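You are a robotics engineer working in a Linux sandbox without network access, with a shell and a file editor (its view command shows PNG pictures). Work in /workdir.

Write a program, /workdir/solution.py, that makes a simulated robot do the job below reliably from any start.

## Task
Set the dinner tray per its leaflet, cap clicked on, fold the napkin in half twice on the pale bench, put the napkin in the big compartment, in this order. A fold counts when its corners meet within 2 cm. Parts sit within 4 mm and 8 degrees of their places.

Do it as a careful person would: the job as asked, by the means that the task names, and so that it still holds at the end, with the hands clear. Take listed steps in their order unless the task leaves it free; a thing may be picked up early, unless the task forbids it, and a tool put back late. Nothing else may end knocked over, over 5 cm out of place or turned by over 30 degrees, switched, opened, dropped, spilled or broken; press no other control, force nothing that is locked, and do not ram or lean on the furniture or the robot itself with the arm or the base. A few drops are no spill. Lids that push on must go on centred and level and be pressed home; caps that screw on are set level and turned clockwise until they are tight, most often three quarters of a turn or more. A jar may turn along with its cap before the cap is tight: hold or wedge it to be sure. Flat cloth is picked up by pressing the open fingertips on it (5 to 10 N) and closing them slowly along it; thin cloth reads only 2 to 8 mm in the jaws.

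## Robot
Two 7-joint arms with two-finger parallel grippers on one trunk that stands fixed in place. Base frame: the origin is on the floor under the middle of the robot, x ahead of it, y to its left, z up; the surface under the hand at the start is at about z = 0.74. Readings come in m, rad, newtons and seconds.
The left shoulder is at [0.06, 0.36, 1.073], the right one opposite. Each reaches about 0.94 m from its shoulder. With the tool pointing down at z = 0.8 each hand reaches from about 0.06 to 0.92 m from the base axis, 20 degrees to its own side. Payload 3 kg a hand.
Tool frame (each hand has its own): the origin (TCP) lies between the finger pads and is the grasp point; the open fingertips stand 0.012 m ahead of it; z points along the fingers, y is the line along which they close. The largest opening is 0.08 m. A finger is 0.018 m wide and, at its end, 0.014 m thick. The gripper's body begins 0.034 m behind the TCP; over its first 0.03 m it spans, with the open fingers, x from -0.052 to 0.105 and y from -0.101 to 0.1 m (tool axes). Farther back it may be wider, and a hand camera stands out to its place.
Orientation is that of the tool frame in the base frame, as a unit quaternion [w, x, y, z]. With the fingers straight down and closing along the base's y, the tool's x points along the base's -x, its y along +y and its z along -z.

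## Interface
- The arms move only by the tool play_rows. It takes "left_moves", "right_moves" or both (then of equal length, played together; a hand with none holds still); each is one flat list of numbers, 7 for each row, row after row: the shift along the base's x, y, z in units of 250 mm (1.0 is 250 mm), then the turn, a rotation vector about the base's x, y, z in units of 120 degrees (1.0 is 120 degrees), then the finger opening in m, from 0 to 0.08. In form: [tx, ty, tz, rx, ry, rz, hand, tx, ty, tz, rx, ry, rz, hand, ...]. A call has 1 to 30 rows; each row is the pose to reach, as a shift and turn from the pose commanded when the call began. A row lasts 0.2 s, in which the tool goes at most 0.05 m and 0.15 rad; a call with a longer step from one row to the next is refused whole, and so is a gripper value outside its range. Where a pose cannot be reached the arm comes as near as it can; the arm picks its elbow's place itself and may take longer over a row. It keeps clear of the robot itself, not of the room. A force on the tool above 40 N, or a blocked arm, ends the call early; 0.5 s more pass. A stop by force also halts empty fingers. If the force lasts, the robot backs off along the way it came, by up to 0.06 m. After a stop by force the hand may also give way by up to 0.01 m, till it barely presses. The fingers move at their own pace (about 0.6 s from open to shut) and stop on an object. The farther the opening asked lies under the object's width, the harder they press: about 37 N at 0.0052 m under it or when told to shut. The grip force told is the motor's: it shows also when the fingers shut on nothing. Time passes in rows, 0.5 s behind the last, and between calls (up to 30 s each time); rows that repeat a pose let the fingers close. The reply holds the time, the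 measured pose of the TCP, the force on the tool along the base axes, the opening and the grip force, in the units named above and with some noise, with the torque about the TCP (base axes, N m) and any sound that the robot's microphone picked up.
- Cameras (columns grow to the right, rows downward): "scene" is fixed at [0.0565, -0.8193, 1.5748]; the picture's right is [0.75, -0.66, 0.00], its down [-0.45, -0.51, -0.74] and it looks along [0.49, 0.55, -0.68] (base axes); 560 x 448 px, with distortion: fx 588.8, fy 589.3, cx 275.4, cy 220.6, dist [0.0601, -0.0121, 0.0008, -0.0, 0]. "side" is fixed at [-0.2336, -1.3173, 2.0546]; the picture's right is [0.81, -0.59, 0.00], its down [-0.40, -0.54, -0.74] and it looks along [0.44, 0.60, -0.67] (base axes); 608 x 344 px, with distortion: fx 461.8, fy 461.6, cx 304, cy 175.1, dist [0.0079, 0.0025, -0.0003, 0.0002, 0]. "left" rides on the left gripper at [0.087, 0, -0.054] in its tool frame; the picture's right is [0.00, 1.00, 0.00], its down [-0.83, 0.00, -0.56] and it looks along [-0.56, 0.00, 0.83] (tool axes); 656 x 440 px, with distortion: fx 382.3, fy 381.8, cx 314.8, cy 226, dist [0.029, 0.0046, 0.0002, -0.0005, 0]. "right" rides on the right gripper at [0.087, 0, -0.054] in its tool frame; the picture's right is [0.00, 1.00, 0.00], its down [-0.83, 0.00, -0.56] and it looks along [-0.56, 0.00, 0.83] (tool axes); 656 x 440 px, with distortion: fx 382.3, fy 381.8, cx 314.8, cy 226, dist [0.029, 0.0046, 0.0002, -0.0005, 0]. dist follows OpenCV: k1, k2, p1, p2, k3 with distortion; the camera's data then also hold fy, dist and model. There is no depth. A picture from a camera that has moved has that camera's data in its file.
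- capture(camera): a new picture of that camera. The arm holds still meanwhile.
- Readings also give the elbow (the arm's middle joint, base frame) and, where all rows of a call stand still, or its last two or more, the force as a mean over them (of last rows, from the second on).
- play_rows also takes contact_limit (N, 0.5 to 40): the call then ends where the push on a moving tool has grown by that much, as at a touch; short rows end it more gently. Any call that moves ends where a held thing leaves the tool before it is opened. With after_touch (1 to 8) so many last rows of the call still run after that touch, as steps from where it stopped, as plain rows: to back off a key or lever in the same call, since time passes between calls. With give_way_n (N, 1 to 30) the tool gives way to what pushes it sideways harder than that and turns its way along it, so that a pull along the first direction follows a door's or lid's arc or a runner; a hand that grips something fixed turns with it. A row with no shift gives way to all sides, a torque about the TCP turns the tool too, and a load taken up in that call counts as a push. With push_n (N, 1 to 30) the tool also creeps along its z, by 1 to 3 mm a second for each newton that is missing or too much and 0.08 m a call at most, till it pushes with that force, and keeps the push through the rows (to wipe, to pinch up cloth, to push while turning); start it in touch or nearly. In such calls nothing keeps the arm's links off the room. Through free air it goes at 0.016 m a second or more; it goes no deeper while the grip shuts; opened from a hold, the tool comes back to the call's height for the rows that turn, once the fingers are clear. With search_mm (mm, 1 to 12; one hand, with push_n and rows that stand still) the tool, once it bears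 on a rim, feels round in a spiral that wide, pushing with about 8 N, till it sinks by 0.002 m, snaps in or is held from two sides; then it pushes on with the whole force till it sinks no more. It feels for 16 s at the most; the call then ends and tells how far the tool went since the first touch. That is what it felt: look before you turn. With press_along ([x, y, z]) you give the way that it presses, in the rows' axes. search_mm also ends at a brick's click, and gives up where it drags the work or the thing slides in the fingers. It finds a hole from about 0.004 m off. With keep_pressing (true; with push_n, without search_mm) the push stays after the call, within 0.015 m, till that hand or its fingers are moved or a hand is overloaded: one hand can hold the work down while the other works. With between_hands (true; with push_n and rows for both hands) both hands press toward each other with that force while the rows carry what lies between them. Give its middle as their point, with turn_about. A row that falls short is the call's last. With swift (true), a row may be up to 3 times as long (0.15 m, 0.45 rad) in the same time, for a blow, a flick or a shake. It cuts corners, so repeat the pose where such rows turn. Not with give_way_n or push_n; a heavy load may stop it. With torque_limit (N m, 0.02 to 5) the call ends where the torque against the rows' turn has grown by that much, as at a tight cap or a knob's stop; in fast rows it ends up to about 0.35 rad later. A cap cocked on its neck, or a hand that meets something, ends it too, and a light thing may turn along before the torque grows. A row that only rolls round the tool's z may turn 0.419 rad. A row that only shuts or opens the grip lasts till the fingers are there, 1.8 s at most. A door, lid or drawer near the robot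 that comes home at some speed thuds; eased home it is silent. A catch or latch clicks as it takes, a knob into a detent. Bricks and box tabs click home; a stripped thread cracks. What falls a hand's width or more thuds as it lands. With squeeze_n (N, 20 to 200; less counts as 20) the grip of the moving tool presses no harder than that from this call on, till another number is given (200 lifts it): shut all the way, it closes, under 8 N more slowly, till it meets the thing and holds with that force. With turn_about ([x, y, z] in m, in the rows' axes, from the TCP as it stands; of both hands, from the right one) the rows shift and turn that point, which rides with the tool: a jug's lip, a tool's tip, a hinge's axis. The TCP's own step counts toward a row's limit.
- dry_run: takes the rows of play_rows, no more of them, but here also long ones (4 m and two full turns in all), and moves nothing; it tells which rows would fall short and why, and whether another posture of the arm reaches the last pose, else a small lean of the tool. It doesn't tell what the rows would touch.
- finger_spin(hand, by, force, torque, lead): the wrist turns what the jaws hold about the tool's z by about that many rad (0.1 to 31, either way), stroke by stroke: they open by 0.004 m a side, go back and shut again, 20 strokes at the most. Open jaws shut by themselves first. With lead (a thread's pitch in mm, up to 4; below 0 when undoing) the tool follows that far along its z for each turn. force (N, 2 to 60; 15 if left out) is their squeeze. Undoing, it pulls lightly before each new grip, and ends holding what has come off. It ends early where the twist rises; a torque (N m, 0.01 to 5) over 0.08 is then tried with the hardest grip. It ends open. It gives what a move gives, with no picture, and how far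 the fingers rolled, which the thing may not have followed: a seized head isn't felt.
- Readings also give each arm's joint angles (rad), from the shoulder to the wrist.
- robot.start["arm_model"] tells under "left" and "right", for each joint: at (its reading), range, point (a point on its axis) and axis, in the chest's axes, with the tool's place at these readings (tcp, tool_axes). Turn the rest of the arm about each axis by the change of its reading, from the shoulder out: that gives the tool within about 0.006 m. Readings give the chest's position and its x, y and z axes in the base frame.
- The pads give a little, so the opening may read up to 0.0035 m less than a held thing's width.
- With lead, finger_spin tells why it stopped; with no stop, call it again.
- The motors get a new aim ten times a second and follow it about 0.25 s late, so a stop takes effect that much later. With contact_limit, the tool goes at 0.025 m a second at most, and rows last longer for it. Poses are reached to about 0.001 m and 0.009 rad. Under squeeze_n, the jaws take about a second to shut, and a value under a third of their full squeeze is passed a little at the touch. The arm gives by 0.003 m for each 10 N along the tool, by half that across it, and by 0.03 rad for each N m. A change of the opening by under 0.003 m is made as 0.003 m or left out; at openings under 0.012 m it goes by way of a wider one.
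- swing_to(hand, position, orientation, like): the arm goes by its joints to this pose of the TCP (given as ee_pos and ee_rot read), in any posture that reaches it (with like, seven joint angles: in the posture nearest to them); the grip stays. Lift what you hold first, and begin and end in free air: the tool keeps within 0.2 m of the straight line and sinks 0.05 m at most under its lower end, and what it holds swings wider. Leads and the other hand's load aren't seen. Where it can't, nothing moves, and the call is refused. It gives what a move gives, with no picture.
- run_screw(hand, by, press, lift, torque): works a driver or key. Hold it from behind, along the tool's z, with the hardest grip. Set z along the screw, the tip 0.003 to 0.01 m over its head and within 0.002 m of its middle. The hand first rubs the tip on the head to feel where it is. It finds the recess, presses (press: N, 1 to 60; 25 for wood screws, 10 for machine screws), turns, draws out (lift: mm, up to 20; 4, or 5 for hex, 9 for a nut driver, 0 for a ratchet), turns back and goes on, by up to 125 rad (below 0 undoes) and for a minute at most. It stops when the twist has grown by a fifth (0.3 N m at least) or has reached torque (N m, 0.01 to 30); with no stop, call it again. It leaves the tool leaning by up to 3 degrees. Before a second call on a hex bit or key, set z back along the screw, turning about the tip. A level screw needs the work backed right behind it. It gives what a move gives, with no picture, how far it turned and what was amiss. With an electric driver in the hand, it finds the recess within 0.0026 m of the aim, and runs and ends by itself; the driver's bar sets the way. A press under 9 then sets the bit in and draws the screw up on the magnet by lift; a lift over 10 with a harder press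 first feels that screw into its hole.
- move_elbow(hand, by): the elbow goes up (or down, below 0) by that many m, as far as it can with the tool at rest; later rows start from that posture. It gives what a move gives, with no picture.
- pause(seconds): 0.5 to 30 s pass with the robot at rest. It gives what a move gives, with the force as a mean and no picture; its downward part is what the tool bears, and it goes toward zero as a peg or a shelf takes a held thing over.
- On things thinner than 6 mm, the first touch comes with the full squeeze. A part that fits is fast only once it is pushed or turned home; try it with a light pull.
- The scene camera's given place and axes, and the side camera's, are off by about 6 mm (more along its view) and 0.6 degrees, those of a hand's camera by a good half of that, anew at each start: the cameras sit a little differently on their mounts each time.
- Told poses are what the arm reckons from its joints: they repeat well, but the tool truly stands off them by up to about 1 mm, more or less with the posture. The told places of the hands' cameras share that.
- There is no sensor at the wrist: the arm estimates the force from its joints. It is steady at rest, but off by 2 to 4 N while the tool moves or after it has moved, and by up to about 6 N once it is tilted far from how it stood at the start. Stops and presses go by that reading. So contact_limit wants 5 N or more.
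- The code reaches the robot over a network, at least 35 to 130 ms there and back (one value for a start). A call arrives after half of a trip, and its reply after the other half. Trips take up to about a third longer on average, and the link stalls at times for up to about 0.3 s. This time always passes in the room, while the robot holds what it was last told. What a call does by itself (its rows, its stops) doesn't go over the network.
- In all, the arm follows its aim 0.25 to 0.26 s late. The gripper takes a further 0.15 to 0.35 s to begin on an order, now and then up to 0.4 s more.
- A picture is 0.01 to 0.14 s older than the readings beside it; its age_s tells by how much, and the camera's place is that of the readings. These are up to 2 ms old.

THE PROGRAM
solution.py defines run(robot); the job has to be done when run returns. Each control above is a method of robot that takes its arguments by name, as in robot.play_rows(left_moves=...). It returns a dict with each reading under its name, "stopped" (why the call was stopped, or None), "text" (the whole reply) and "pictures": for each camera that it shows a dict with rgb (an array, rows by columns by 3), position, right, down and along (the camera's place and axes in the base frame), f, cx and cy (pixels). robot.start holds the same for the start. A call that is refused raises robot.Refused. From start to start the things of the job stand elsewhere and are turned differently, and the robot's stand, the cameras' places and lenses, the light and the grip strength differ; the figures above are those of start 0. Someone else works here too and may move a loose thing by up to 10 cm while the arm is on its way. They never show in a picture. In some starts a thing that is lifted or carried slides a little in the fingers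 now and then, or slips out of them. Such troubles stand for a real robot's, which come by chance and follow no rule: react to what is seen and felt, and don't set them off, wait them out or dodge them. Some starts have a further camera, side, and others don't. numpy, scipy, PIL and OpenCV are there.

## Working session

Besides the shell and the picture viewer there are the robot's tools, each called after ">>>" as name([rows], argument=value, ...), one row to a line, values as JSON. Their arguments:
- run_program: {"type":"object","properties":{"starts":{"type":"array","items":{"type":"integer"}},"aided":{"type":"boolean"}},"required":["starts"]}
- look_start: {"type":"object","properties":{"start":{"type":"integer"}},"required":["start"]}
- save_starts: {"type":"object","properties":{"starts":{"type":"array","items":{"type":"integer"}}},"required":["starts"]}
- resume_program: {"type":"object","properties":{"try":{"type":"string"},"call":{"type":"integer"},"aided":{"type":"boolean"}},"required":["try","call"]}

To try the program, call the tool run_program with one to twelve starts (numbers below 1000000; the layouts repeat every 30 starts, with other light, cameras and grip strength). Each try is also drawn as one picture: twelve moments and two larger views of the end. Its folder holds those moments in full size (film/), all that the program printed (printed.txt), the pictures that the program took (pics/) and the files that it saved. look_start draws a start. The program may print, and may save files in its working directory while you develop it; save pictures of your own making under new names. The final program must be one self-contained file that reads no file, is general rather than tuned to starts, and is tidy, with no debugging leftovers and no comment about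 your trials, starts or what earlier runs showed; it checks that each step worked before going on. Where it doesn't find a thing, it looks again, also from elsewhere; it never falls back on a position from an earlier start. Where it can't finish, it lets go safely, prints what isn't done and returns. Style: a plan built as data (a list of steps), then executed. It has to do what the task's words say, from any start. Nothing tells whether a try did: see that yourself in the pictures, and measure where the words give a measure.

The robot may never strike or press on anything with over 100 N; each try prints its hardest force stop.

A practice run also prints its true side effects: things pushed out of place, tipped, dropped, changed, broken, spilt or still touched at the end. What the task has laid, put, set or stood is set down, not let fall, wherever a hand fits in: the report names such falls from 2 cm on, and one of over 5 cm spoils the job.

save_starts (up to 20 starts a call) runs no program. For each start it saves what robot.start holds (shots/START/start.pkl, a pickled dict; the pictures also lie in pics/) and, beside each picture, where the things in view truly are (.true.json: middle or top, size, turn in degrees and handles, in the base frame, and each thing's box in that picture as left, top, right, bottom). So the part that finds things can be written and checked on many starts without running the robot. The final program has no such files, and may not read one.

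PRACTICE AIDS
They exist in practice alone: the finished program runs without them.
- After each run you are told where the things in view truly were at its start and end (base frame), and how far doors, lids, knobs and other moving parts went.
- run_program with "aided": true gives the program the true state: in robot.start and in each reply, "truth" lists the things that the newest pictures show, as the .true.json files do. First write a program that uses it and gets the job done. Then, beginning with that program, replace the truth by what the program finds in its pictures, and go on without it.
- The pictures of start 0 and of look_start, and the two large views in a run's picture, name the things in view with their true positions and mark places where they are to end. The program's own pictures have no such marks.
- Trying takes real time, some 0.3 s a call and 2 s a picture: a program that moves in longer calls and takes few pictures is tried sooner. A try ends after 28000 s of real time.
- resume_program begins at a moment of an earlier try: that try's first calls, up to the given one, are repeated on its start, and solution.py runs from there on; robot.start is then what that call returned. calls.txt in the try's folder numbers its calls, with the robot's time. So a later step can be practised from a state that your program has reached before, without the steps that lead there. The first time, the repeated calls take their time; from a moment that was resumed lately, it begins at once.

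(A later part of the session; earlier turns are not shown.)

```bash
cd /workdir; cat src/g_tray.py
```

```text
# ---------------------------------------------------------------- setting the tray

# spot: in the tray's frame; foot: height of the part's underside; yaw: of the hand that sets it;
# drop: how far over the seat a chopstick is let go, since the fingers don't fit into the slot
Seat = namedtuple("Seat", "part spot foot yaw under drop", defaults=(None, 0.0))
CUP_SEAT = Seat(CUP, CUP_WELL, TRAY_FLOOR, 90)
DISH_SEAT = Seat(DISH, DISH_WELL, TRAY_FLOOR, 90)
LID_SEAT = Seat(LID, CUP_WELL, 0.811, 0, CUP_SEAT)
FLASK_SEAT = Seat(FLASK, FLASK_WELL, TRAY_FLOOR, 90)
CAP_SEAT = Seat(CAP, FLASK_WELL, 0.806, 90, FLASK_SEAT)
INNER_STICK_SEAT = Seat(STICK, (-0.143, 0.0), SLOT_RIBS, 90, None, 0.003)
OUTER_STICK_SEAT = Seat(STICK, (-0.1545, 0.0), SLOT_RIBS, 90, None, 0.0065)
SURVEYED, CLICKED = "surveyed", "clicked"


def lies(pose):
    return pose[3] > 50


def stick_rest(job, pose):
    """The height of a chopstick's middle where it lies on the bench and the trays."""
    along = np.linspace(-STICK.height / 2, STICK.height / 2, 71)
    floor = job.floor(pose[:2] + np.outer(along, heading(pose[4])))
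    return np.min(np.max(floor - np.outer(np.linspace(-0.15, 0.15, 61), along), 1)) + STICK.radius


def parts_in(job, view, part, tilt):
    """The well fitting poses of a part in a picture, other than in filled seats and where it was sought in vain."""
    spot = view.on_plane(view.centre, BENCH)[0]
    grid = grid_round(spot, 0.18, 0.002 if part is STICK else {0: 0.0025, 18: 0.004, 90: 0.0015}[tilt])
    on_bench = grid[grid[..., 0] > job.edge]
    if part is STICK:
        found = find_part(view, part, at(on_bench, PREP_TOP + STICK.radius), tilt)
    elif tilt == 90:
        found = find_lying(view, part, at(grid, job.floor(grid, 0.008) + part.radius))
    else:
        middles = at(on_bench, job.floor(on_bench, part.radius - 0.01) + part.height / 2)
        for seat in (step.result for step in PLAN if isinstance(step.result, Seat) and step.result.part is part):
            pose = job.seat_pose(seat)
            middles = np.r_[middles, at(grid_round(pose, 0.012, 0.002).reshape(-1, 2), pose[2] + tilt * 2e-4)]
        found = find_part(view, part, middles, tilt)
    taken = [job.seat_pose(seat) for seat in job.offsets if seat.part is part]
    fits = []
    for pose, score in found:
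        doubted = score < 0.7 and any(apart(part, pose, other) < 0.012 for other in job.in_vain)
        if score > 0.55 and not doubted and all(apart(part, pose, other) > 0.006 for other in taken):
            fits.append((pose, score))
            taken.append(pose)
    return fits[:(2 if part is STICK else 1) - sum(seat.part is part for seat in job.offsets)]


def note_parts(job, view, wanted=None):
    """Notes where the loose parts are in a picture. The one wanted is also looked for lying or leaning."""
    for part in PARTS:
        if part is not STICK and any(seat.part is part for seat in job.offsets):
            continue
        fits = parts_in(job, view, part, 90 if part is STICK else 0)
        for tilt in ((90, 18) if part in (CUP, FLASK) else (18,)) if part is wanted and part is not STICK else ():
            if not fits or fits[0][1] < 0.65:
                fits = sorted(fits + parts_in(job, view, part, tilt), key=lambda fit: -fit[1])[:1]
        if fits or part is wanted:
            job.loose[part] = [pose for pose, _ in fits]


def locate(job, part):
    """Looks for a part where it was last seen or held, then all over the bench."""
    known = ([] if job.lost_at is None else [job.lost_at]) + [pose[:2] for pose in job.loose[part][:1]]
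    round_about = [job.prep[:2], (job.prep[:2] + job.tray[:2]) / 2, placed((-0.04, 0.04), job.tray),
                   placed((0.05, -0.1), job.tray), placed((0.03, -0.14), job.prep), placed((0.0, 0.12), job.prep)]
    for turn in (0, 60):
        for spot in known + round_about:
            view = look_down_on(job, spot, turn=turn)
            note_parts(job, view, part)
            if job.loose[part]:
                return max(job.loose[part], key=lambda pose: pose[0])
    job.in_vain.clear()
    raise Failed(f"the {part.name} is nowhere to be seen")


def close_look(job, part, pose, yaw):
    """A picture from just over a part; a chopstick lies across it, so that both its ends show."""
    if part is STICK:
        return job.look("right", looking_at(pose, 0.22, wrap(pose[4] - 120, 180) + 30, 30))
    if lies(pose):
        return look_down_on(job, pose, 0.25, 34)
    over = job.lowest(pose, yaw, hand_underside(WIDE), 0.012) + 0.012
    return job.look("right", (at(pose, max(over, pose[2] + part.height / 2 + 0.04)), down(yaw), WIDE))


def measure(job, part, pose, yaw):
    """A part's exact pose from a close look; None if it isn't near the pose given."""
    view = close_look(job, part, pose, yaw)
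    around = grid_round(pose, 0.009, 0.001).reshape(-1, 2)
    if part is STICK:
        pose = fit_stick(view, pose)
        level = stick_rest(job, pose)
        pose[:3] = at(view.on_plane(view.project(pose[:3]), level)[0], level)
        fits = [fit_part(view, part, pose)]
    elif lies(pose):
        fits = find_lying(view, part, at(grid_round(pose, 0.08, 0.001), pose[2]))
    else:
        middles = at(around, pose[2])
        sight = (view.origin - middles) / (view.origin - middles)[:, 2:]
        raised = np.concatenate([(middles + sight * rise)[::2] for rise in (-0.004, 0.001, 0.006)])
        fits = [(found, score + 0.05) for found, score in find_part(view, part, middles, 0)]
        perched = min(15, bearing((part.radius, 0.005)))
        fits += [fit for tilt in (8, 20) for fit in find_part(view, part, raised, tilt) if fit[0][3] > perched]
    pose, score = max(fits, key=lambda fit: fit[1], default=(None, 0))
    return pose if score > (0.45 if part is STICK else 0.55) else None


def grasp_point(part, pose):
    axis = tipped(*pose[3:])[:, 2]
    if part is STICK:
        return pose[:3] + (part.grip - part.radius) * UP
    if lies(pose):
        return pose[:3] + (min(part.grip, 0.6 * part.height) - part.height / 2) * axis + 0.003 * UP
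    return pose[:3] + (part.grip - part.height / 2) * axis


def grasp_yaw(job, part, pose, liked):
    """The yaw nearest to the one liked that leaves the hand room round a part."""
    grasp, underside = grasp_point(part, pose), hand_underside(opening_for(part, pose))
    yaws = sorted(range(-60, 165, 5), key=lambda yaw: abs(yaw - liked))
    if lies(pose):
        yaws = [pose[4]] if part is STICK else [pose[4] + 180, pose[4]]
    yaws = [yaw for yaw, spare in (free_yaw("right", grasp, yaw) for yaw in yaws) if spare > 10 or part is STICK]
    for margin in (0.012, 0.008, 0.005, 0.002) if not lies(pose) else (0.002,):
        for yaw in yaws:
            if job.lowest(grasp, yaw, underside, margin, pose) < grasp[2]:
                return yaw
    return min(yaws, key=lambda yaw: job.lowest(grasp, yaw, underside, 0.002, pose))


def opening_for(part, pose):
    return min(WIDE, 2 * part.radius + 0.02) if lies(pose) and part is not STICK else part.opening


def spot_part(job, seat):
    """Finds a seat's part and measures its pose. After a mishap the seat itself is looked at first."""
    part = seat.part
    if job.lost_at is not None:
        pose = measure(job, part, job.seat_pose(seat), seat.yaw + job.tray[2])
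        if pose is not None:
            return pose
    for turn in (0, -70, 50):
        rough = locate(job, part)
        pose = measure(job, part, rough, grasp_yaw(job, part, rough, seat.yaw + turn))
        job.loose[part] = [other for other in job.loose[part] if other is not rough]
        if pose is not None:
            return pose
        job.lost_at = rough[:2]
        job.in_vain.append(rough)
    raise Failed(f"the {part.name} does not show from close by")


def take(job, part, pose, liked):
    """Grips a part from above. Gives how much higher than is usual the hand holds it."""
    arms = job.arms
    grasp, yaw, opening = grasp_point(part, pose), grasp_yaw(job, part, pose, liked), opening_for(part, pose)
    start = grasp + (0.045 if lies(pose) else max(0.025, part.height - part.grip + 0.022)) * UP
    if lies(pose):
        arms.travel(right=(start, down(yaw), opening))
    else:
        arms.go({"right": (at(start, max(start[2], arms.pos("right")[2])), down(yaw), opening)}, {"right": (start,)})
    tips = hand_underside(opening)
    least = job.floor(placed(tips[tips[:, 2] < 0], (*grasp[:2], yaw)), 0.001).max() + TIP + 0.001
    for sink in (0.0, 0.007, 0.014) if part is STICK else (0.0,):
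        goal = at(grasp, max(grasp[2] - sink, least))
        arms.move("right", (goal, None, opening), speed=0.025, contact_limit=6)
        if arms.pos("right")[2] - goal[2] > (0.012 if lies(pose) and part is not STICK else 0.004):
            raise Failed(f"the fingers met something beside the {part.name}")
        arms.move("right", *[(None, None, max(0.0, part.width - 0.006))] * 2, squeeze_n=40)
        if arms.holds("right") and abs(arms.opening("right") - part.width) < (0.0022 if pose[3] < 6 else 0.0035):
            return max(0.0, arms.pos("right")[2] - grasp[2] + sink)
        arms.move("right", (None, None, opening))
    raise Failed(f"the fingers missed the {part.name}")


def carry(job, part, pose, over, xy, yaw):
    """Takes the part in the hand, whose underside is so far below the TCP, low over all things to a spot."""
    arms = job.arms
    start, yaws = arms.pos("right"), (arms.yaw("right"), yaw)
    load = np.concatenate([circle(radius * part.radius, -over, 24)[0] for radius in (0.5, 1.0)])
    if lies(pose):
        load = np.concatenate([load + (x, 0, 0) for x in np.linspace(-0.55, 0.55, 31) * part.height])
    underside, ways = np.concatenate([hand_underside(part.width), load[::3 if lies(pose) else 1]]), []
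    lanes = xy[0] + np.array([0.0, 0.03] if part is STICK else [0.07, 0.10, 0.13])
    for bends in [[]] + [[(lane, start[1]), (lane, xy[1])] for lane in lanes]:
        corners = np.array([start[:2], *bends, xy[:2]])
        way = np.r_[0, np.cumsum(norm(np.diff(corners, axis=0)) + 1e-6)]
        along = np.linspace(0, way[-1], math.ceil(way[-1] / 0.02) + 1)
        track = np.stack([np.interp(along, way, column) for column in corners.T], 1)
        turns = np.interp(along, way[-1] * np.array([0.3, 0.65]), yaws)
        heights = np.array([job.lowest(spot, turn, underside, 0.012) + 0.018 for spot, turn in zip(track, turns)])
        heights[0] = max(heights[0], start[2] + 0.008)
        heights = np.max(ndimage.maximum_filter1d(heights, 3) - 0.6 * np.abs(along[:, None] - along), 1)
        ways.append((np.sum((heights - over - BENCH + 0.01) ** 2) * along[1],
                     [{"right": (at(spot, z), down(turn))} for spot, z, turn in zip(track, heights, turns)]))
    path = min(ways, key=lambda way: way[0])[1]
    width = arms.opening("right")
    arms.go({"right": (start + 0.008 * UP,)}, path[0], speed=0.06)
    arms.go(*path[1:], speed=0.125)
    if not arms.holds("right") or abs(arms.opening("right") - width) > 0.0025:
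        raise Failed(f"the {part.name} has slipped")


def set_down(arms, height):
    """Lowers the right hand till what it holds stands; gives how far over this height the TCP then is."""
    here = arms.pos("right")
    if here[2] > height + 0.03:
        arms.go({"right": (at(here, height + 0.025),)}, speed=0.08)
    arms.move("right", (at(here, height - 0.005),), speed=0.025, contact_limit=6)
    return arms.pos("right")[2] - height


def ease_in(arms, part, height):
    """Sets a part into its seat; if it bears on the rim, tries a little to either side."""
    over = arms.pos("right")
    for shift in (0.0, 0.002, -0.002):
        if shift:
            arms.rise("right", 0.004)
            arms.go({"right": (at(over, arms.pos("right")[2]) + arms.rot("right").apply([shift, 0, 0]),)})
        if set_down(arms, height) < {CAP: 0.012, STICK: 1}.get(part, 0.0045):
            return
    raise Failed(f"the {part.name} does not go into its seat")


def free_spot(job):
    return placed((-0.03, 0.2), job.tray)


def put_aside(job, part, pose):
    """Takes a part that may hang low in the fingers over the free bench."""
    if job.arms.holds("right"):
        job.arms.rise("right", 0.03)
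        carry(job, part, pose, part.height + 0.005 if part is not STICK else 0.04, free_spot(job), job.arms.yaw("right"))


def stand_up(job, part, pose):
    """Stands the leaning or lying part in the hand on the free bench; held the wrong way, it is only turned round."""
    arms = job.arms
    from_top = lies(pose) and abs(wrap(arms.yaw("right") - pose[4])) > 90
    spot, grip = free_spot(job), min(part.grip, 0.6 * part.height)
    over = part.radius + 0.003 if lies(pose) else part.grip + 0.005
    carry(job, part, pose, over, spot, 90 if from_top else 0)
    if from_top:
        pitch = max(p for p in range(45, 81) if grip + (0.034, -0.035) @ heading(p) > 0.008 or p == 45)
        arms.go({"right": (at(spot, BENCH + grip + 0.02), down(90, pitch))}, speed=0.06, turn_speed=0.5)
        over = np.array([part.radius, grip]) @ heading(pitch)
    set_down(arms, BENCH + over)
    arms.move("right", *[(None, None, min(WIDE, arms.opening("right") + 0.02))] * 3)
    back = arms.pos("right") - arms.rot("right").apply([0, 0, 0.045]) + 0.015 * UP
    arms.go({"right": (back,)}, {"right": (at(back, SAFE_HEIGHT + 0.03), down(arms.yaw("right")))}, speed=0.1)
    job.lost_at = spot


def press_home(arms):
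    """Presses the cap in the hand on till it is heard to click."""
    for options in ({"push_n": 25}, {"push_n": 30, "search_mm": 4}):
        if not arms.snaps:
            arms.move("right", *[(None,)] * 8, **options)


def press_down(arms, pose):
    """Presses a cap that sits on the flask home with the shut fingertips."""
    top = at(pose, pose[2] + CAP.height / 2)
    arms.travel(right=tips_at(top + 0.03 * UP, down(90), 0.0))
    arms.move("right", tips_at(top, down(90)), speed=0.025, contact_limit=6)
    arms.move("right", *[(None,)] * 8, push_n=28)
    arms.rise("right", 0.05)
    arms.snaps += 1


def nudge(job, seat, pose):
    """Slides a chopstick in the slot, where the fingers can't get round it, under one fingertip."""
    arms, goal = job.arms, job.seat_pose(seat)
    rotation, behind = down(job.tray[2] + 90), at(-0.026 * heading(job.tray[2]), STICK.radius)
    arms.travel(right=tips_at(pose[:3] + behind + 0.012 * UP, rotation, 0.03))
    arms.move("right", tips_at(pose[:3] + behind - 0.004 * UP, rotation), speed=0.015, contact_limit=5)
    start = arms.pos("right") - 0.0012 * UP
    end = start + at(goal[:2] - pose[:2], 0)
    arms.move("right", (start,), (start,), (end,), (end,), speed=0.02)
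    arms.rise("right", 0.06)


def off_seat(job, seat, pose):
    """How far a part stands off its seat, in the tray's frame; None if it doesn't sit in it."""
    if pose is None:
        return None
    offset, meant = seen_from(pose, job.tray) - seat.spot, job.seat_pose(seat)
    turn = norm(tipped(*pose[3:])[:, 2] - tipped(*meant[3:])[:, 2])
    limit = 0.0032 if seat.part is STICK and seat not in job.offsets else 0.004
    near = norm(offset) < limit and abs(pose[2] - meant[2]) < 0.004
    return offset if near and turn < math.radians(6) else None


def fill_seat(job, seat):
    arms, part = job.arms, seat.part
    for _ in range(3):
        pose = spot_part(job, seat)
        if off_seat(job, seat, pose) is not None:
            return press_down(arms, pose) if part is CAP else None
        if part is STICK and norm(pose[:2] - job.seat_pose(seat)[:2]) < 0.02 and pose[2] < SLOT_RIBS + 0.005:
            return nudge(job, seat, pose)
        raised = take(job, part, pose, seat.yaw)
        if part is STICK or pose[3] < 6:
            break
        stand_up(job, part, pose)
    else:
        raise Failed(f"the {part.name} does not stay upright")
    goal = job.seat_pose(seat)
    try:
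        carry(job, part, pose, part.grip + raised, goal, seat.yaw + job.tray[2])
        arms.snaps = 0
        ease_in(arms, part, seat.foot + part.grip + raised + seat.drop + 0.005 * (part is STICK))
    except Failed:
        put_aside(job, part, pose)
        raise
    if part is CAP:
        press_home(arms)
    arms.move("right", (None, None, 0.0125 if part is STICK else arms.opening("right") + 0.014))
    arms.rise("right", 0.06)
    job.lost_at = goal[:2]


def look_at_tray(job):
    """Follows the dinner tray, which stands loose; gives the picture."""
    for _ in range(2):
        view = job.look("right", looking_at(placed((-0.10, 0), job.tray), 0.25, 0, 24))
        job.tray, _, traced = fit_tray([view], job.tray, job.mount["right"], 0)
        if traced > 0.5:
            return view
        find_dinner_tray(job)
    raise Failed("the dinner tray does not show clearly")


def recheck_seats(job, view, covered=None):
    """Strikes the seats whose parts are neither in this picture nor in one from close by."""
    for seat in reversed(list(job.offsets)):
        if seat is not covered and seat not in [top.under for top in job.offsets]:
            pose, score = fit_part(view, seat.part, job.seat_pose(seat), 0.002)
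            if score < 0.45 or off_seat(job, seat, pose) is None:
                pose = measure(job, seat.part, job.seat_pose(seat), seat.yaw + job.tray[2])
            if off_seat(job, seat, pose) is None:
                del job.offsets[seat]
                job.done.discard(seat)


def check_seat(job, seat):
    """Looks whether a seat has been filled, and whether the earlier ones still are."""
    pose = measure(job, seat.part, job.seat_pose(seat), seat.yaw + job.tray[2])
    view = look_at_tray(job)
    recheck_seats(job, view, None if pose is None else seat.under)
    if off_seat(job, seat, pose) is not None and (seat is not CAP_SEAT or job.arms.snaps):
        job.offsets[seat] = off_seat(job, seat, pose)
        job.loose[seat.part] = [other for other in job.loose[seat.part] if apart(seat.part, other, pose) > 0.006]
        job.lost_at, job.in_vain = None, []
        job.done.add(seat)
```

```bash
cd /workdir; cat src/i_fold.py src/z_plan.py
```

```text
# ---------------------------------------------------------------- handling the napkin

SPREAD, SMOOTH, FOLDED_ONCE, FOLDED_TWICE = "spread", "smooth", "folded once", "folded twice"
PRESSED, STOWED = "pressed", "stowed"
INSET = 0.02                # how far from both its edges a corner is pinched
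HOLD_SPAN = 0.256           # between the hands that hold two such corners
END_BITE, END_PUSH, END_TILTS, STOW_BITE = 0.044, 14, (1.5, 3.2), 0.047
IRON_TILT = 4
FLAT = 0.309                # what the open napkin measures at least, each way, when it lies flat


def abreast(middle, span, yaws, angle=90.0, pitches=(0, 0), opening=None):
    """Waypoints for both hands' fingertips, the left one at this bearing from the right one; the yaws hold for 90."""
    half = at(heading(angle), 0) * span / 2
    return {hand: tips_at(np.add(middle, sign * half), down(angle - 90 + yaw, pitch), opening)
            for hand, sign, yaw, pitch in zip(HANDS, (1, -1), yaws, pitches)}


def line_of_hands(arms):
    """The middle between both hands' fingertips, their span, and the left one's bearing from the right one."""
    left, right = (arms.tips(hand)[:2] for hand in HANDS)
    return (left + right) / 2, norm(left - right), bearing(left - right) % 360


def leaflet_foot(job, *ys):
    return min(job.leaflet[0] - (y - job.leaflet[1]) * math.tan(math.radians(job.leaflet[2])) for y in ys)


def free_bench(job):
    """The least and the greatest y between the two trays."""
    return placed(rectangle(*TRAY_SIZE), job.tray)[:, 1].max(), placed(rectangle(*PREP_SIZE), job.prep)[:, 1].min()


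def step_aside(arms, worker):
    """Takes the other hand out of the way of the one that is to work."""
    park(arms, "left" if worker == "right" else "right")


def has_cloth(arms, hand):
    return 0.0012 < arms.opening(hand) < 0.013


def keep_hold(arms, *hands):
    if not all(has_cloth(arms, hand) for hand in hands):
        raise Failed("the napkin has slipped")


def jaws_at(grips, opening, gap, z, tilt=0.0):
    """Waypoints for the hands of grips, {hand: (spot, rotation, outward)}, as they shut from an opening to a gap.

    Given an outward way, the inner finger stays and the outer one, tilted down on the bench, scoops up the edge."""
    return {hand: tips_at(at(spot - np.multiply(outward, opening - max(gap, 0.003)) / 2, z),
                          Rotation.from_rotvec(at(left_of(outward), 0) * tilt, degrees=True) * rotation, gap)
            for hand, (spot, rotation, outward) in grips.items()}


def pinch(arms, grips, opening, push=12, step=0.004, tilts=(0, 0)):
    """Presses the open fingers on the cloth and shuts them."""
    def poses(gap, z=BENCH + 0.0062):
        return jaws_at(grips, opening, gap, z, np.interp(gap, (0.012, opening), tilts[::-1]))

    for _ in range(2):
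        arms.go(poses(opening, BENCH + 0.05), poses(opening, BENCH + 0.025), speed=0.06, squeeze_n=200)
        arms.go(poses(opening), speed=0.06)
        rows = [poses(gap) for gap in np.r_[[opening] * 6, np.arange(opening - step, 0.0119, -step), 0.006, 0, 0, 0]]
        arms.follow({hand: [row[hand] for row in rows] for hand in grips}, push_n=push, press_along=[0, 0, -1])
        arms.follow({hand: [(None, None, 0.0), (arms.pos(hand) + 0.008 * UP,)] for hand in grips}, speed=0.06)
        grips = {hand: grip for hand, grip in grips.items() if not has_cloth(arms, hand)}
        if not grips:
            return
    raise Failed("the fingers did not get hold of the napkin")


def release(arms, grips, opening, z):
    """Undoes a scoop with the fingertips at this height, so that the edge unrolls outward."""
    gaps = np.r_[0, np.arange(0.014, opening, 0.008), opening]
    arms.go(*[jaws_at(grips, opening, gap, z) for gap in gaps], jaws_at(grips, opening, opening, z + 0.05), speed=0.06)


def iron(arms, grips, depths, first=0.0):
    """Holds the cloth down with one finger while the other, tilted up a little, brushes it outward as the jaws open."""
    def poses(gap, lift=0.0):
        return {hand: jaws_at(grips, WIDE, gap, BENCH + depth + lift + (gap / 2 + 0.014) * math.tan(math.radians(IRON_TILT)),
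                              -IRON_TILT)[hand] for hand, depth in zip(grips, depths)}

    arms.go(*[poses(first, 0.045)] * 3, speed=0.1)
    arms.go(*[poses(gap) for gap in np.r_[first, first, np.arange(first + 0.014, WIDE, 0.008), WIDE, WIDE]],
            poses(WIDE, 0.045), speed=0.06)


def dab(arms, spots, yaw):
    """Presses the shut left fingertips on spot after spot."""
    arms.travel(left=tips_at(at(spots[0], BENCH + 0.06), down(yaw), 0.0))
    arms.go(*[{"left": tips_at(at(spot, BENCH + z), down(yaw))} for spot in spots for z in (0.035, 0.0025, 0.0025, 0.035)],
            speed=0.09)


def stroke(arms, hand, start, end, yaw=0, pitch=0, opening=0.0):
    """Presses the fingertips on the cloth and draws it along."""
    rotation, z = down(yaw, pitch), BENCH - 0.0005 + 0.005 * math.sin(math.radians(pitch))
    arms.travel(**{hand: tips_at(at(start, BENCH + 0.015), rotation, opening)})
    arms.move(hand, *[tips_at(at(spot, z), rotation) for spot in (start, start, end, end)], speed=0.04)
    arms.rise(hand, 0.06)


def take_corner(job, hand, corner, inward, yaw):
    """Pinches across a corner, turned from the yaw given as little as keeps the hand off trays and leaflet."""
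    spot = corner + INSET * math.sqrt(2) * heading(inward)
    turn = min((0, -10, 10, -20, 20, -30, 30), key=lambda turn: job.lowest(spot, yaw + turn, hand_underside(0.04), 0.004))
    job.arms.travel(**{hand: tips_at(at(spot, BENCH + 0.09), down(yaw + turn), 0.04)})
    pinch(job.arms, {hand: (spot, down(yaw + turn), np.zeros(2))}, 0.04)


def take_edge(job):
    """Draws out the corner that sticks out of the heap, till the next one shows, and takes both."""
    step_aside(job.arms, "left")
    arms, heap = job.arms, see_napkin(job, "left", 0.32)
    corner = heap.outermost(DIAGONALS[NEAR_RIGHT])
    goal = np.array([corner[0] + 0.025, heap.points[:, 1].max() - 0.285])
    stroke(arms, "left", corner + (0.018, 0.014), goal + (-0.012, 0.025))
    corner = goal + (-0.03, 0.011)
    step_aside(arms, "right")
    view = job.look("right", tips_at(at(corner + INSET, BENCH + 0.09), down(25), WIDE))
    corner = Cloth(view, lambda points: norm(points - corner) < 0.11).outermost(DIAGONALS[NEAR_RIGHT])
    take_corner(job, "right", corner, 49, 25)
    arms.go({"right": (at(arms.pos("right"), BENCH + 0.047),)}, {"right": tips_at(at(goal, BENCH + 0.03), down(0))},
            speed=0.12)
    keep_hold(arms, "right")
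    above = looking_at(heap.corners[NEAR_LEFT], 0.30, -45, 25)
    corner = Cloth(job.look("left", above), on_bench(job)).outermost(DIAGONALS[NEAR_LEFT])
    inward = bearing(goal - INSET - corner) + 45
    stroke(arms, "left", *placed(((0.043, -0.02), (0.075, -0.02)), (*corner, inward + 45)))    # uncurls the corner
    corner = Cloth(job.look("left", above), on_bench(job)).outermost(DIAGONALS[NEAR_LEFT])
    inward = bearing(goal - INSET - corner) + 45
    take_corner(job, "left", corner - 0.002 * heading(inward), inward, inward)


def spare_depth(job):
    """How much farther from the bench's edge than needs be the leaflet lets the napkin lie."""
    return np.clip(leaflet_foot(job, *free_bench(job)) - job.edge - 0.40, 0, 0.015)


def spread(job, _):
    """Lifts the napkin by two corners and lays it out toward the robot, between the trays."""
    arms = job.arms
    take_edge(job)
    middle, span, angle = line_of_hands(arms)
    x, y = job.edge + spare_depth(job), free_bench(job)[0] + 0.193
    reach = SHOULDER["left"][0] + math.sqrt(0.77 ** 2 - (SHOULDER["left"][1] - y - HOLD_SPAN / 2) ** 2)
    far = min(reach, leaflet_foot(job, y - 0.16, y + 0.16) - 0.008) - x

    def held(ahead, z, yaw=20, opening=None):
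        return abreast((x + ahead, y, z), HOLD_SPAN, (-45, yaw), opening=opening)

    arms.go({hand: (at(arms.pos(hand), BENCH + 0.065),) for hand in HANDS},
            abreast(at(middle, 0.91), HOLD_SPAN, (-45, 10), angle),
            abreast(at(middle - (0.04, 0.06), 1.07), HOLD_SPAN, (-45, 20), (angle + 90) / 2),
            abreast((x + 0.2, y + 0.16, 1.07), HOLD_SPAN, (-45, 20)), held(0.2, 1.07), held(far, 1.065), speed=0.15)
    keep_hold(arms, *HANDS)
    job.napkin = np.array([x + 0.17, y])
    arms.go(held(far - 0.03, 1.025), held(0.225, 0.90), held(0.14, 0.825, -15), held(0.09, 0.80, -15),
            held(0.083, 0.765, -15), held(0.06, 0.747, -15), speed=0.1)
    arms.go(*[held(0.06 - gap / 5, 0.747, -15, gap) for gap in (0.014, 0.022, 0.03, 0.04, 0.04)],
            held(0.054, 0.775, -15), held(0.074, 0.81, -15), held(0.115, 0.88, -15), speed=0.1)


def overlook(job, height, z=CLOTH):
    """Has the right camera look at the napkin, with the left hand out of the way."""
    step_aside(job.arms, "right")
    job.cloth = see_napkin(job, "right", height, z)
    return job.cloth


def check_spread(job, result):
    cloth = overlook(job, 0.42)
    if cloth.area > 0.7 * NAPKIN ** 2:
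        job.done.add(result)


def make_room(job, far, spare):
    """Draws the napkin by its far end till, lying flat, it has this much to spare at the bench's edge."""
    shift = min(job.edge + NAPKIN + spare, leaflet_foot(job, far[1] - 0.16, far[1] + 0.16) - 0.006) - far[0]
    if shift > 0.006:
        step_aside(job.arms, "right")
        stroke(job.arms, "right", far - (0.025, 0), far + (shift - 0.025, 0), 0, 15, WIDE)
        job.napkin = far + (shift - NAPKIN / 2, 0)
        overlook(job, 0.42)


def hang_over(job):
    """Lets the near hem hang over the bench's edge, where what is tucked under it falls open, and draws it back."""
    near, far = job.cloth.middle_line()
    shift = near[0] - job.edge + 0.04
    step_aside(job.arms, "left")
    stroke(job.arms, "left", near + (0.06, 0), near + (0.06 - shift, 0), opening=WIDE)
    make_room(job, far - (shift, 0), 0.028)


def lengths(cloth):
    """How long the open napkin is along its right side, its middle and its left side, and how wide near and far."""
    near, right, far, left = cloth.sides
    return np.array([right, norm(np.subtract(*cloth.middle_line())), left]), np.array([near, far])


def smooth(job, _):
    """Strokes the near corners outward with the shut left fingertips, which pulls out the pleats."""
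    if job.tried[SMOOTH] % 2 == 0 and lengths(job.cloth)[0].min() < FLAT:
        hang_over(job)
    else:
        make_room(job, job.cloth.middle_line()[1], 0.024)
    cloth = job.cloth
    step_aside(job.arms, "left")
    for near, far, yaw, aside in ((NEAR_LEFT, FAR_LEFT, 0, 0.010), (NEAR_RIGHT, FAR_RIGHT, -90, -0.018)):
        start = cloth.corners[near] - 0.017 * placed(DIAGONALS[near], (0, 0, cloth.yaw))
        short = NAPKIN - 0.004 - norm(cloth.corners[far] - cloth.corners[near])
        pull = min(np.clip(short, 0.008, 0.035), start[0] - job.edge - 0.01)
        stroke(job.arms, "left", start, start + (-pull, aside), yaw)
    make_room(job, overlook(job, 0.42).middle_line()[1], 0.016)


def check_smooth(job, result):
    if min(np.concatenate(lengths(overlook(job, 0.42)))) > FLAT - 0.008 * max(job.tried[SMOOTH] - 2, 0):
        job.done.add(result)


def fold_once(job, _):
    """Pinches up the middle line, lifts till both halves hang, and lays them down along it toward the dinner tray."""
    arms, (near, far), opening = job.arms, job.cloth.middle_line(), 0.045
    ahead = unit(far - near)
    near, far = near + 0.008 * ahead, far - 0.02 * ahead
    middle, span, angle = (near + far) / 2, norm(far - near), bearing(ahead) + 180
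    arms.travel(left=tips_at(at(near + (0.07, 0.25), 0.92), down(0), opening),
                right=tips_at(at(far - (0.02, 0.08), 0.92), down(0), opening))
    arms.go(abreast(at(middle, 0.82), span, (-90, -90), angle))
    pinch(arms, {hand: (spot, down(angle - 180), np.zeros(2)) for hand, spot in zip(HANDS, (near, far))},
          opening, 14, 0.008)
    x, y, drop = job.edge + 0.172 + spare_depth(job), free_bench(job)[1] - 0.03, (NAPKIN - opening) / 2
    taut = min(span + 0.006, 0.292)
    back = np.clip(x + 0.239 - leaflet_foot(job, y - 0.04, y - 0.18), 0, 0.058)     # room for the second fold

    def held(along, z, back=0.0, gap=None):
        return abreast((x - back, y - along, z), taut, (-90, -90), 180, opening=gap)

    arms.go(abreast(at(middle, 0.80), span, (-90, -90), angle),
            abreast(at(middle + (0, 0.04), 0.915), taut, (-90, -90), angle), held(0, BENCH + drop + 0.03), speed=0.1)
    keep_hold(arms, *HANDS)
    job.napkin = np.array([x - back, y - 0.11])
    arms.go(held(0.005, BENCH + drop + 0.005), held(drop + 0.015, 0.765), held(drop + 0.024, 0.753),
            held(drop + 0.03, 0.75, back), speed=0.08)
    arms.go(held(drop + 0.03, 0.75, back, 0.025), held(drop + 0.052, 0.755, back), held(drop + 0.052, 0.85, back / 2),
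            speed=0.08)
    arms.go({"left": (arms.pos("left") + (0, 0.2, 0.02),)})


def check_fold_once(job, result):
    cloth = overlook(job, 0.38)
    if cloth.sides[FAR_RIGHT] < 0.175:
        job.done.add(result)


def left_sees(job, way, within):
    """The napkin's outermost point this way, as the left camera shows it from where it is."""
    return Cloth(job.look("left"), lambda points: on_bench(job)(points) & within(points)).outermost(way)


def fold_twice(job, _):
    """Scoops up the strip's far end with both hands and lays it back on the near end."""
    arms, corners, bite = job.arms, job.cloth.corners, END_BITE + 0.003 * min(job.tried[FOLDED_TWICE] - 1, 2)
    outward = unit(corners[[FAR_LEFT, FAR_RIGHT]].mean(0) - corners[[NEAR_LEFT, NEAR_RIGHT]].mean(0))
    across, angle, opening = left_of(outward), bearing(outward) + 90, bite + 0.012
    span, yaws, leans = 0.126, (-90, 90), (-14, -14)
    spare = (corners[FAR_LEFT] - corners[FAR_RIGHT]) @ across - span
    spots = [corners[corner] + share * spare * across + (opening / 2 - bite) * outward
             for corner, share in ((FAR_LEFT, -0.62), (FAR_RIGHT, 0.38))]
    middle = np.mean(spots, 0)
    arms.travel(**abreast(at(middle - (0.03, 0), 0.92), 0.3, yaws, angle, (0, -15), opening))
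    arms.swivel("right", 0.3)
    arms.go(abreast(at(middle, 0.835), span + 0.01, yaws, angle, leans))
    error = left_sees(job, placed(DIAGONALS[FAR_LEFT], (0, 0, angle - 90)), lambda points: True) - corners[FAR_LEFT]
    grips = {"left": (spots[0], down(angle - 180), outward), "right": (spots[1], down(angle, -17), outward)}
    pinch(arms, grips, opening, END_PUSH, tilts=END_TILTS)
    middle, span, angle = line_of_hands(arms)
    beside = corners[FAR_LEFT][1] - middle[1]

    def held(xy, z, gap=None):
        return abreast(at(xy, z), span, yaws, 90, leans, gap)

    top = np.array([min(middle[0] + 0.066, leaflet_foot(job, middle[1] - 0.1, middle[1] + 0.1) - 0.015), middle[1]])
    raised = abreast(at(middle - 0.008 * outward, 0.765), span, yaws, angle, (-7, -17))
    arms.go(raised, held(middle - (0.04, 0), 0.80), speed=0.08)
    if (left_sees(job, outward, lambda points: True) - middle) @ outward > 0.005:
        arms.go(raised, speed=0.08)
        release(arms, grips, opening, BENCH + 0.008)
        raise Failed("a layer of the napkin stayed on the bench")
    arms.go(held(middle - (0.01, 0), 0.83), held(top, 0.895), held(top - (0.025, 0), 0.842),
            held(top - (0.072, 0), 0.838), held(top - (0.107, 0), 0.82), speed=0.08)
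    keep_hold(arms, *HANDS)
    free = left_sees(job, DIAGONALS[NEAR_LEFT], lambda points: points[..., 0] < top[0] - 0.13) - error
    if norm(free - top - (-0.195, beside)) > 0.045:
        raise Failed("the napkin's free end does not lie straight")
    swerve = free[1] - corners[NEAR_LEFT][1]
    end, job.napkin = free + (-0.007, swerve / 4 - beside), free + (0.08, -0.08)

    def over(ahead, z, gap=None):
        return held(end + (ahead, 0), z, gap)

    arms.go(over(0.073, 0.795), over(0.058, 0.775), speed=0.06)
    arms.go(*[over(0.058, 0.775, 0.05)] * 4)
    arms.go(over(0.085, 0.80), speed=0.08)
    for ahead in (0.095, 0.03):
        iron(arms, {hand: (end + (ahead, sign * span / 2), down(yaw, lean), np.array([-1.0, 0.0]))
                    for hand, sign, yaw, lean in zip(HANDS, (1, -1), yaws, leans)}, (0.004, 0.006))
    arms.go(over(0.03, 0.83, 0.05), speed=0.1)


def check_fold_twice(job, result):
    cloth = overlook(job, 0.28)
    if max(cloth.sides) < 0.185:
        job.done.add(result)


def press_hem(job, _):
    """Presses down the end that was held, from the open corner on, which takes the crease out of it."""
    arms, corners = job.arms, job.cloth.corners
    along = unit(corners[NEAR_RIGHT] - corners[NEAR_LEFT])
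    spots = [corners[NEAR_LEFT] + 0.014 * left_of(along) + step * along for step in np.arange(0.014, 0.14, 0.022)]
    step_aside(arms, "left")
    dab(arms, spots + spots[:1], bearing(along))


def check_pressed(job, result):
    check_fold_twice(job, result)


def stow(job, _):
    """Scoops up the folded napkin by its closed corner and draws it over the rim into the compartment."""
    arms, corners, bite = job.arms, job.cloth.corners, STOW_BITE
    along, opening = unit(corners[FAR_RIGHT] - corners[NEAR_RIGHT]), bite + 0.012
    outward, yaw = -left_of(along), bearing(along)
    spot = corners[FAR_RIGHT] - 0.033 * along + (opening / 2 - bite - 0.002) * outward
    arms.travel(right=tips_at(at(spot, 0.84), down(yaw), opening))
    pinch(arms, {"right": (spot, down(yaw), outward)}, opening, tilts=(1.0, 2.5))
    tips, job.napkin = arms.tips("right")[:2], placed(COMPARTMENT, job.tray)

    def held(local, z, turn, gap=None):
        return {"right": tips_at(at(placed(local, job.tray), z), down(job.tray[2] + turn), gap)}

    end = np.add(COMPARTMENT, (0.072, -0.09)) + seen_from(tips, (*corners[FAR_RIGHT], yaw))
    arms.go({"right": tips_at(at(tips, 0.785), down(yaw))}, speed=0.05)
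    arms.go(held((0.054, 0.185), 0.785, -20), held((0.049, 0.045), 0.785, -40), held(end + (-0.055, 0.035), 0.785, -30),
            held(end, 0.775, 0), held(end, 0.765, 0), speed=0.08)
    keep_hold(arms, "right")
    arms.go(*[held(end - (0, gap / 2), 0.765, 0, gap) for gap in np.r_[np.arange(0.014, opening, 0.008), opening]],
            held(end - (0, opening / 2), 0.815, 0), speed=0.06)


def check_stowed(job, result):
    cloth = overlook(job, 0.30, CLOTH + 0.007)
    if np.all(np.abs(seen_from(cloth.points, job.tray) - COMPARTMENT) < np.divide(COMPARTMENT_SIZE, 2) + 0.004):
        job.done.add(result)


# ---------------------------------------------------------------- the plan

# A step acts, and its check then notes in job.done whether the result is there; it may also strike earlier ones.
Step = namedtuple("Step", "what result act check tries")
PLAN = [
    Step("look round", SURVEYED, lambda job, _: survey(job), None, 3),
    Step("stand the tea cup in its well", CUP_SEAT, fill_seat, check_seat, 6),
    Step("stand the dipping dish in its well", DISH_SEAT, fill_seat, check_seat, 6),
    Step("put the lid on the cup", LID_SEAT, fill_seat, check_seat, 6),
    Step("stand the vinegar flask in its well", FLASK_SEAT, fill_seat, check_seat, 6),
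    Step("click the cap on the flask", CAP_SEAT, fill_seat, check_seat, 6),
    Step("lay the first chopstick in the slot", INNER_STICK_SEAT, fill_seat, check_seat, 6),
    Step("lay the second chopstick in the slot", OUTER_STICK_SEAT, fill_seat, check_seat, 6),
    Step("spread the napkin on the bench", SPREAD, spread, check_spread, 2),
    Step("smooth the napkin", SMOOTH, smooth, check_smooth, 4),
    Step("fold the napkin in half", FOLDED_ONCE, fold_once, check_fold_once, 1),
    Step("fold it in half again", FOLDED_TWICE, fold_twice, check_fold_twice, 4),
    Step("press the fold flat", PRESSED, press_hem, check_pressed, 2),
    Step("put the napkin in the big compartment", STOWED, stow, check_stowed, 1),
]


def attempt(job, action, step):
    """Runs a step's act or check, and tells whether it ran through; if not, the hands let go."""
    try:
        action(job, step.result)
        return True
    except (Failed, job.arms.robot.Refused) as trouble:
        print(f"{step.what}: {trouble}")
        let_go(job)
        return False


def run(robot):
    job = Job(robot)
    while open_steps := [step for step in PLAN if step.result not in job.done]:
        step = open_steps[0]
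        if job.tried[step.result] == step.tries:
            print("Not done:", "; ".join(step.what for step in open_steps))
            return
        job.tried[step.result] += 1
        attempt(job, step.act, step)
        if step.check and not attempt(job, step.check, step):
            attempt(job, step.check, step)
    print("The job is done.")
```

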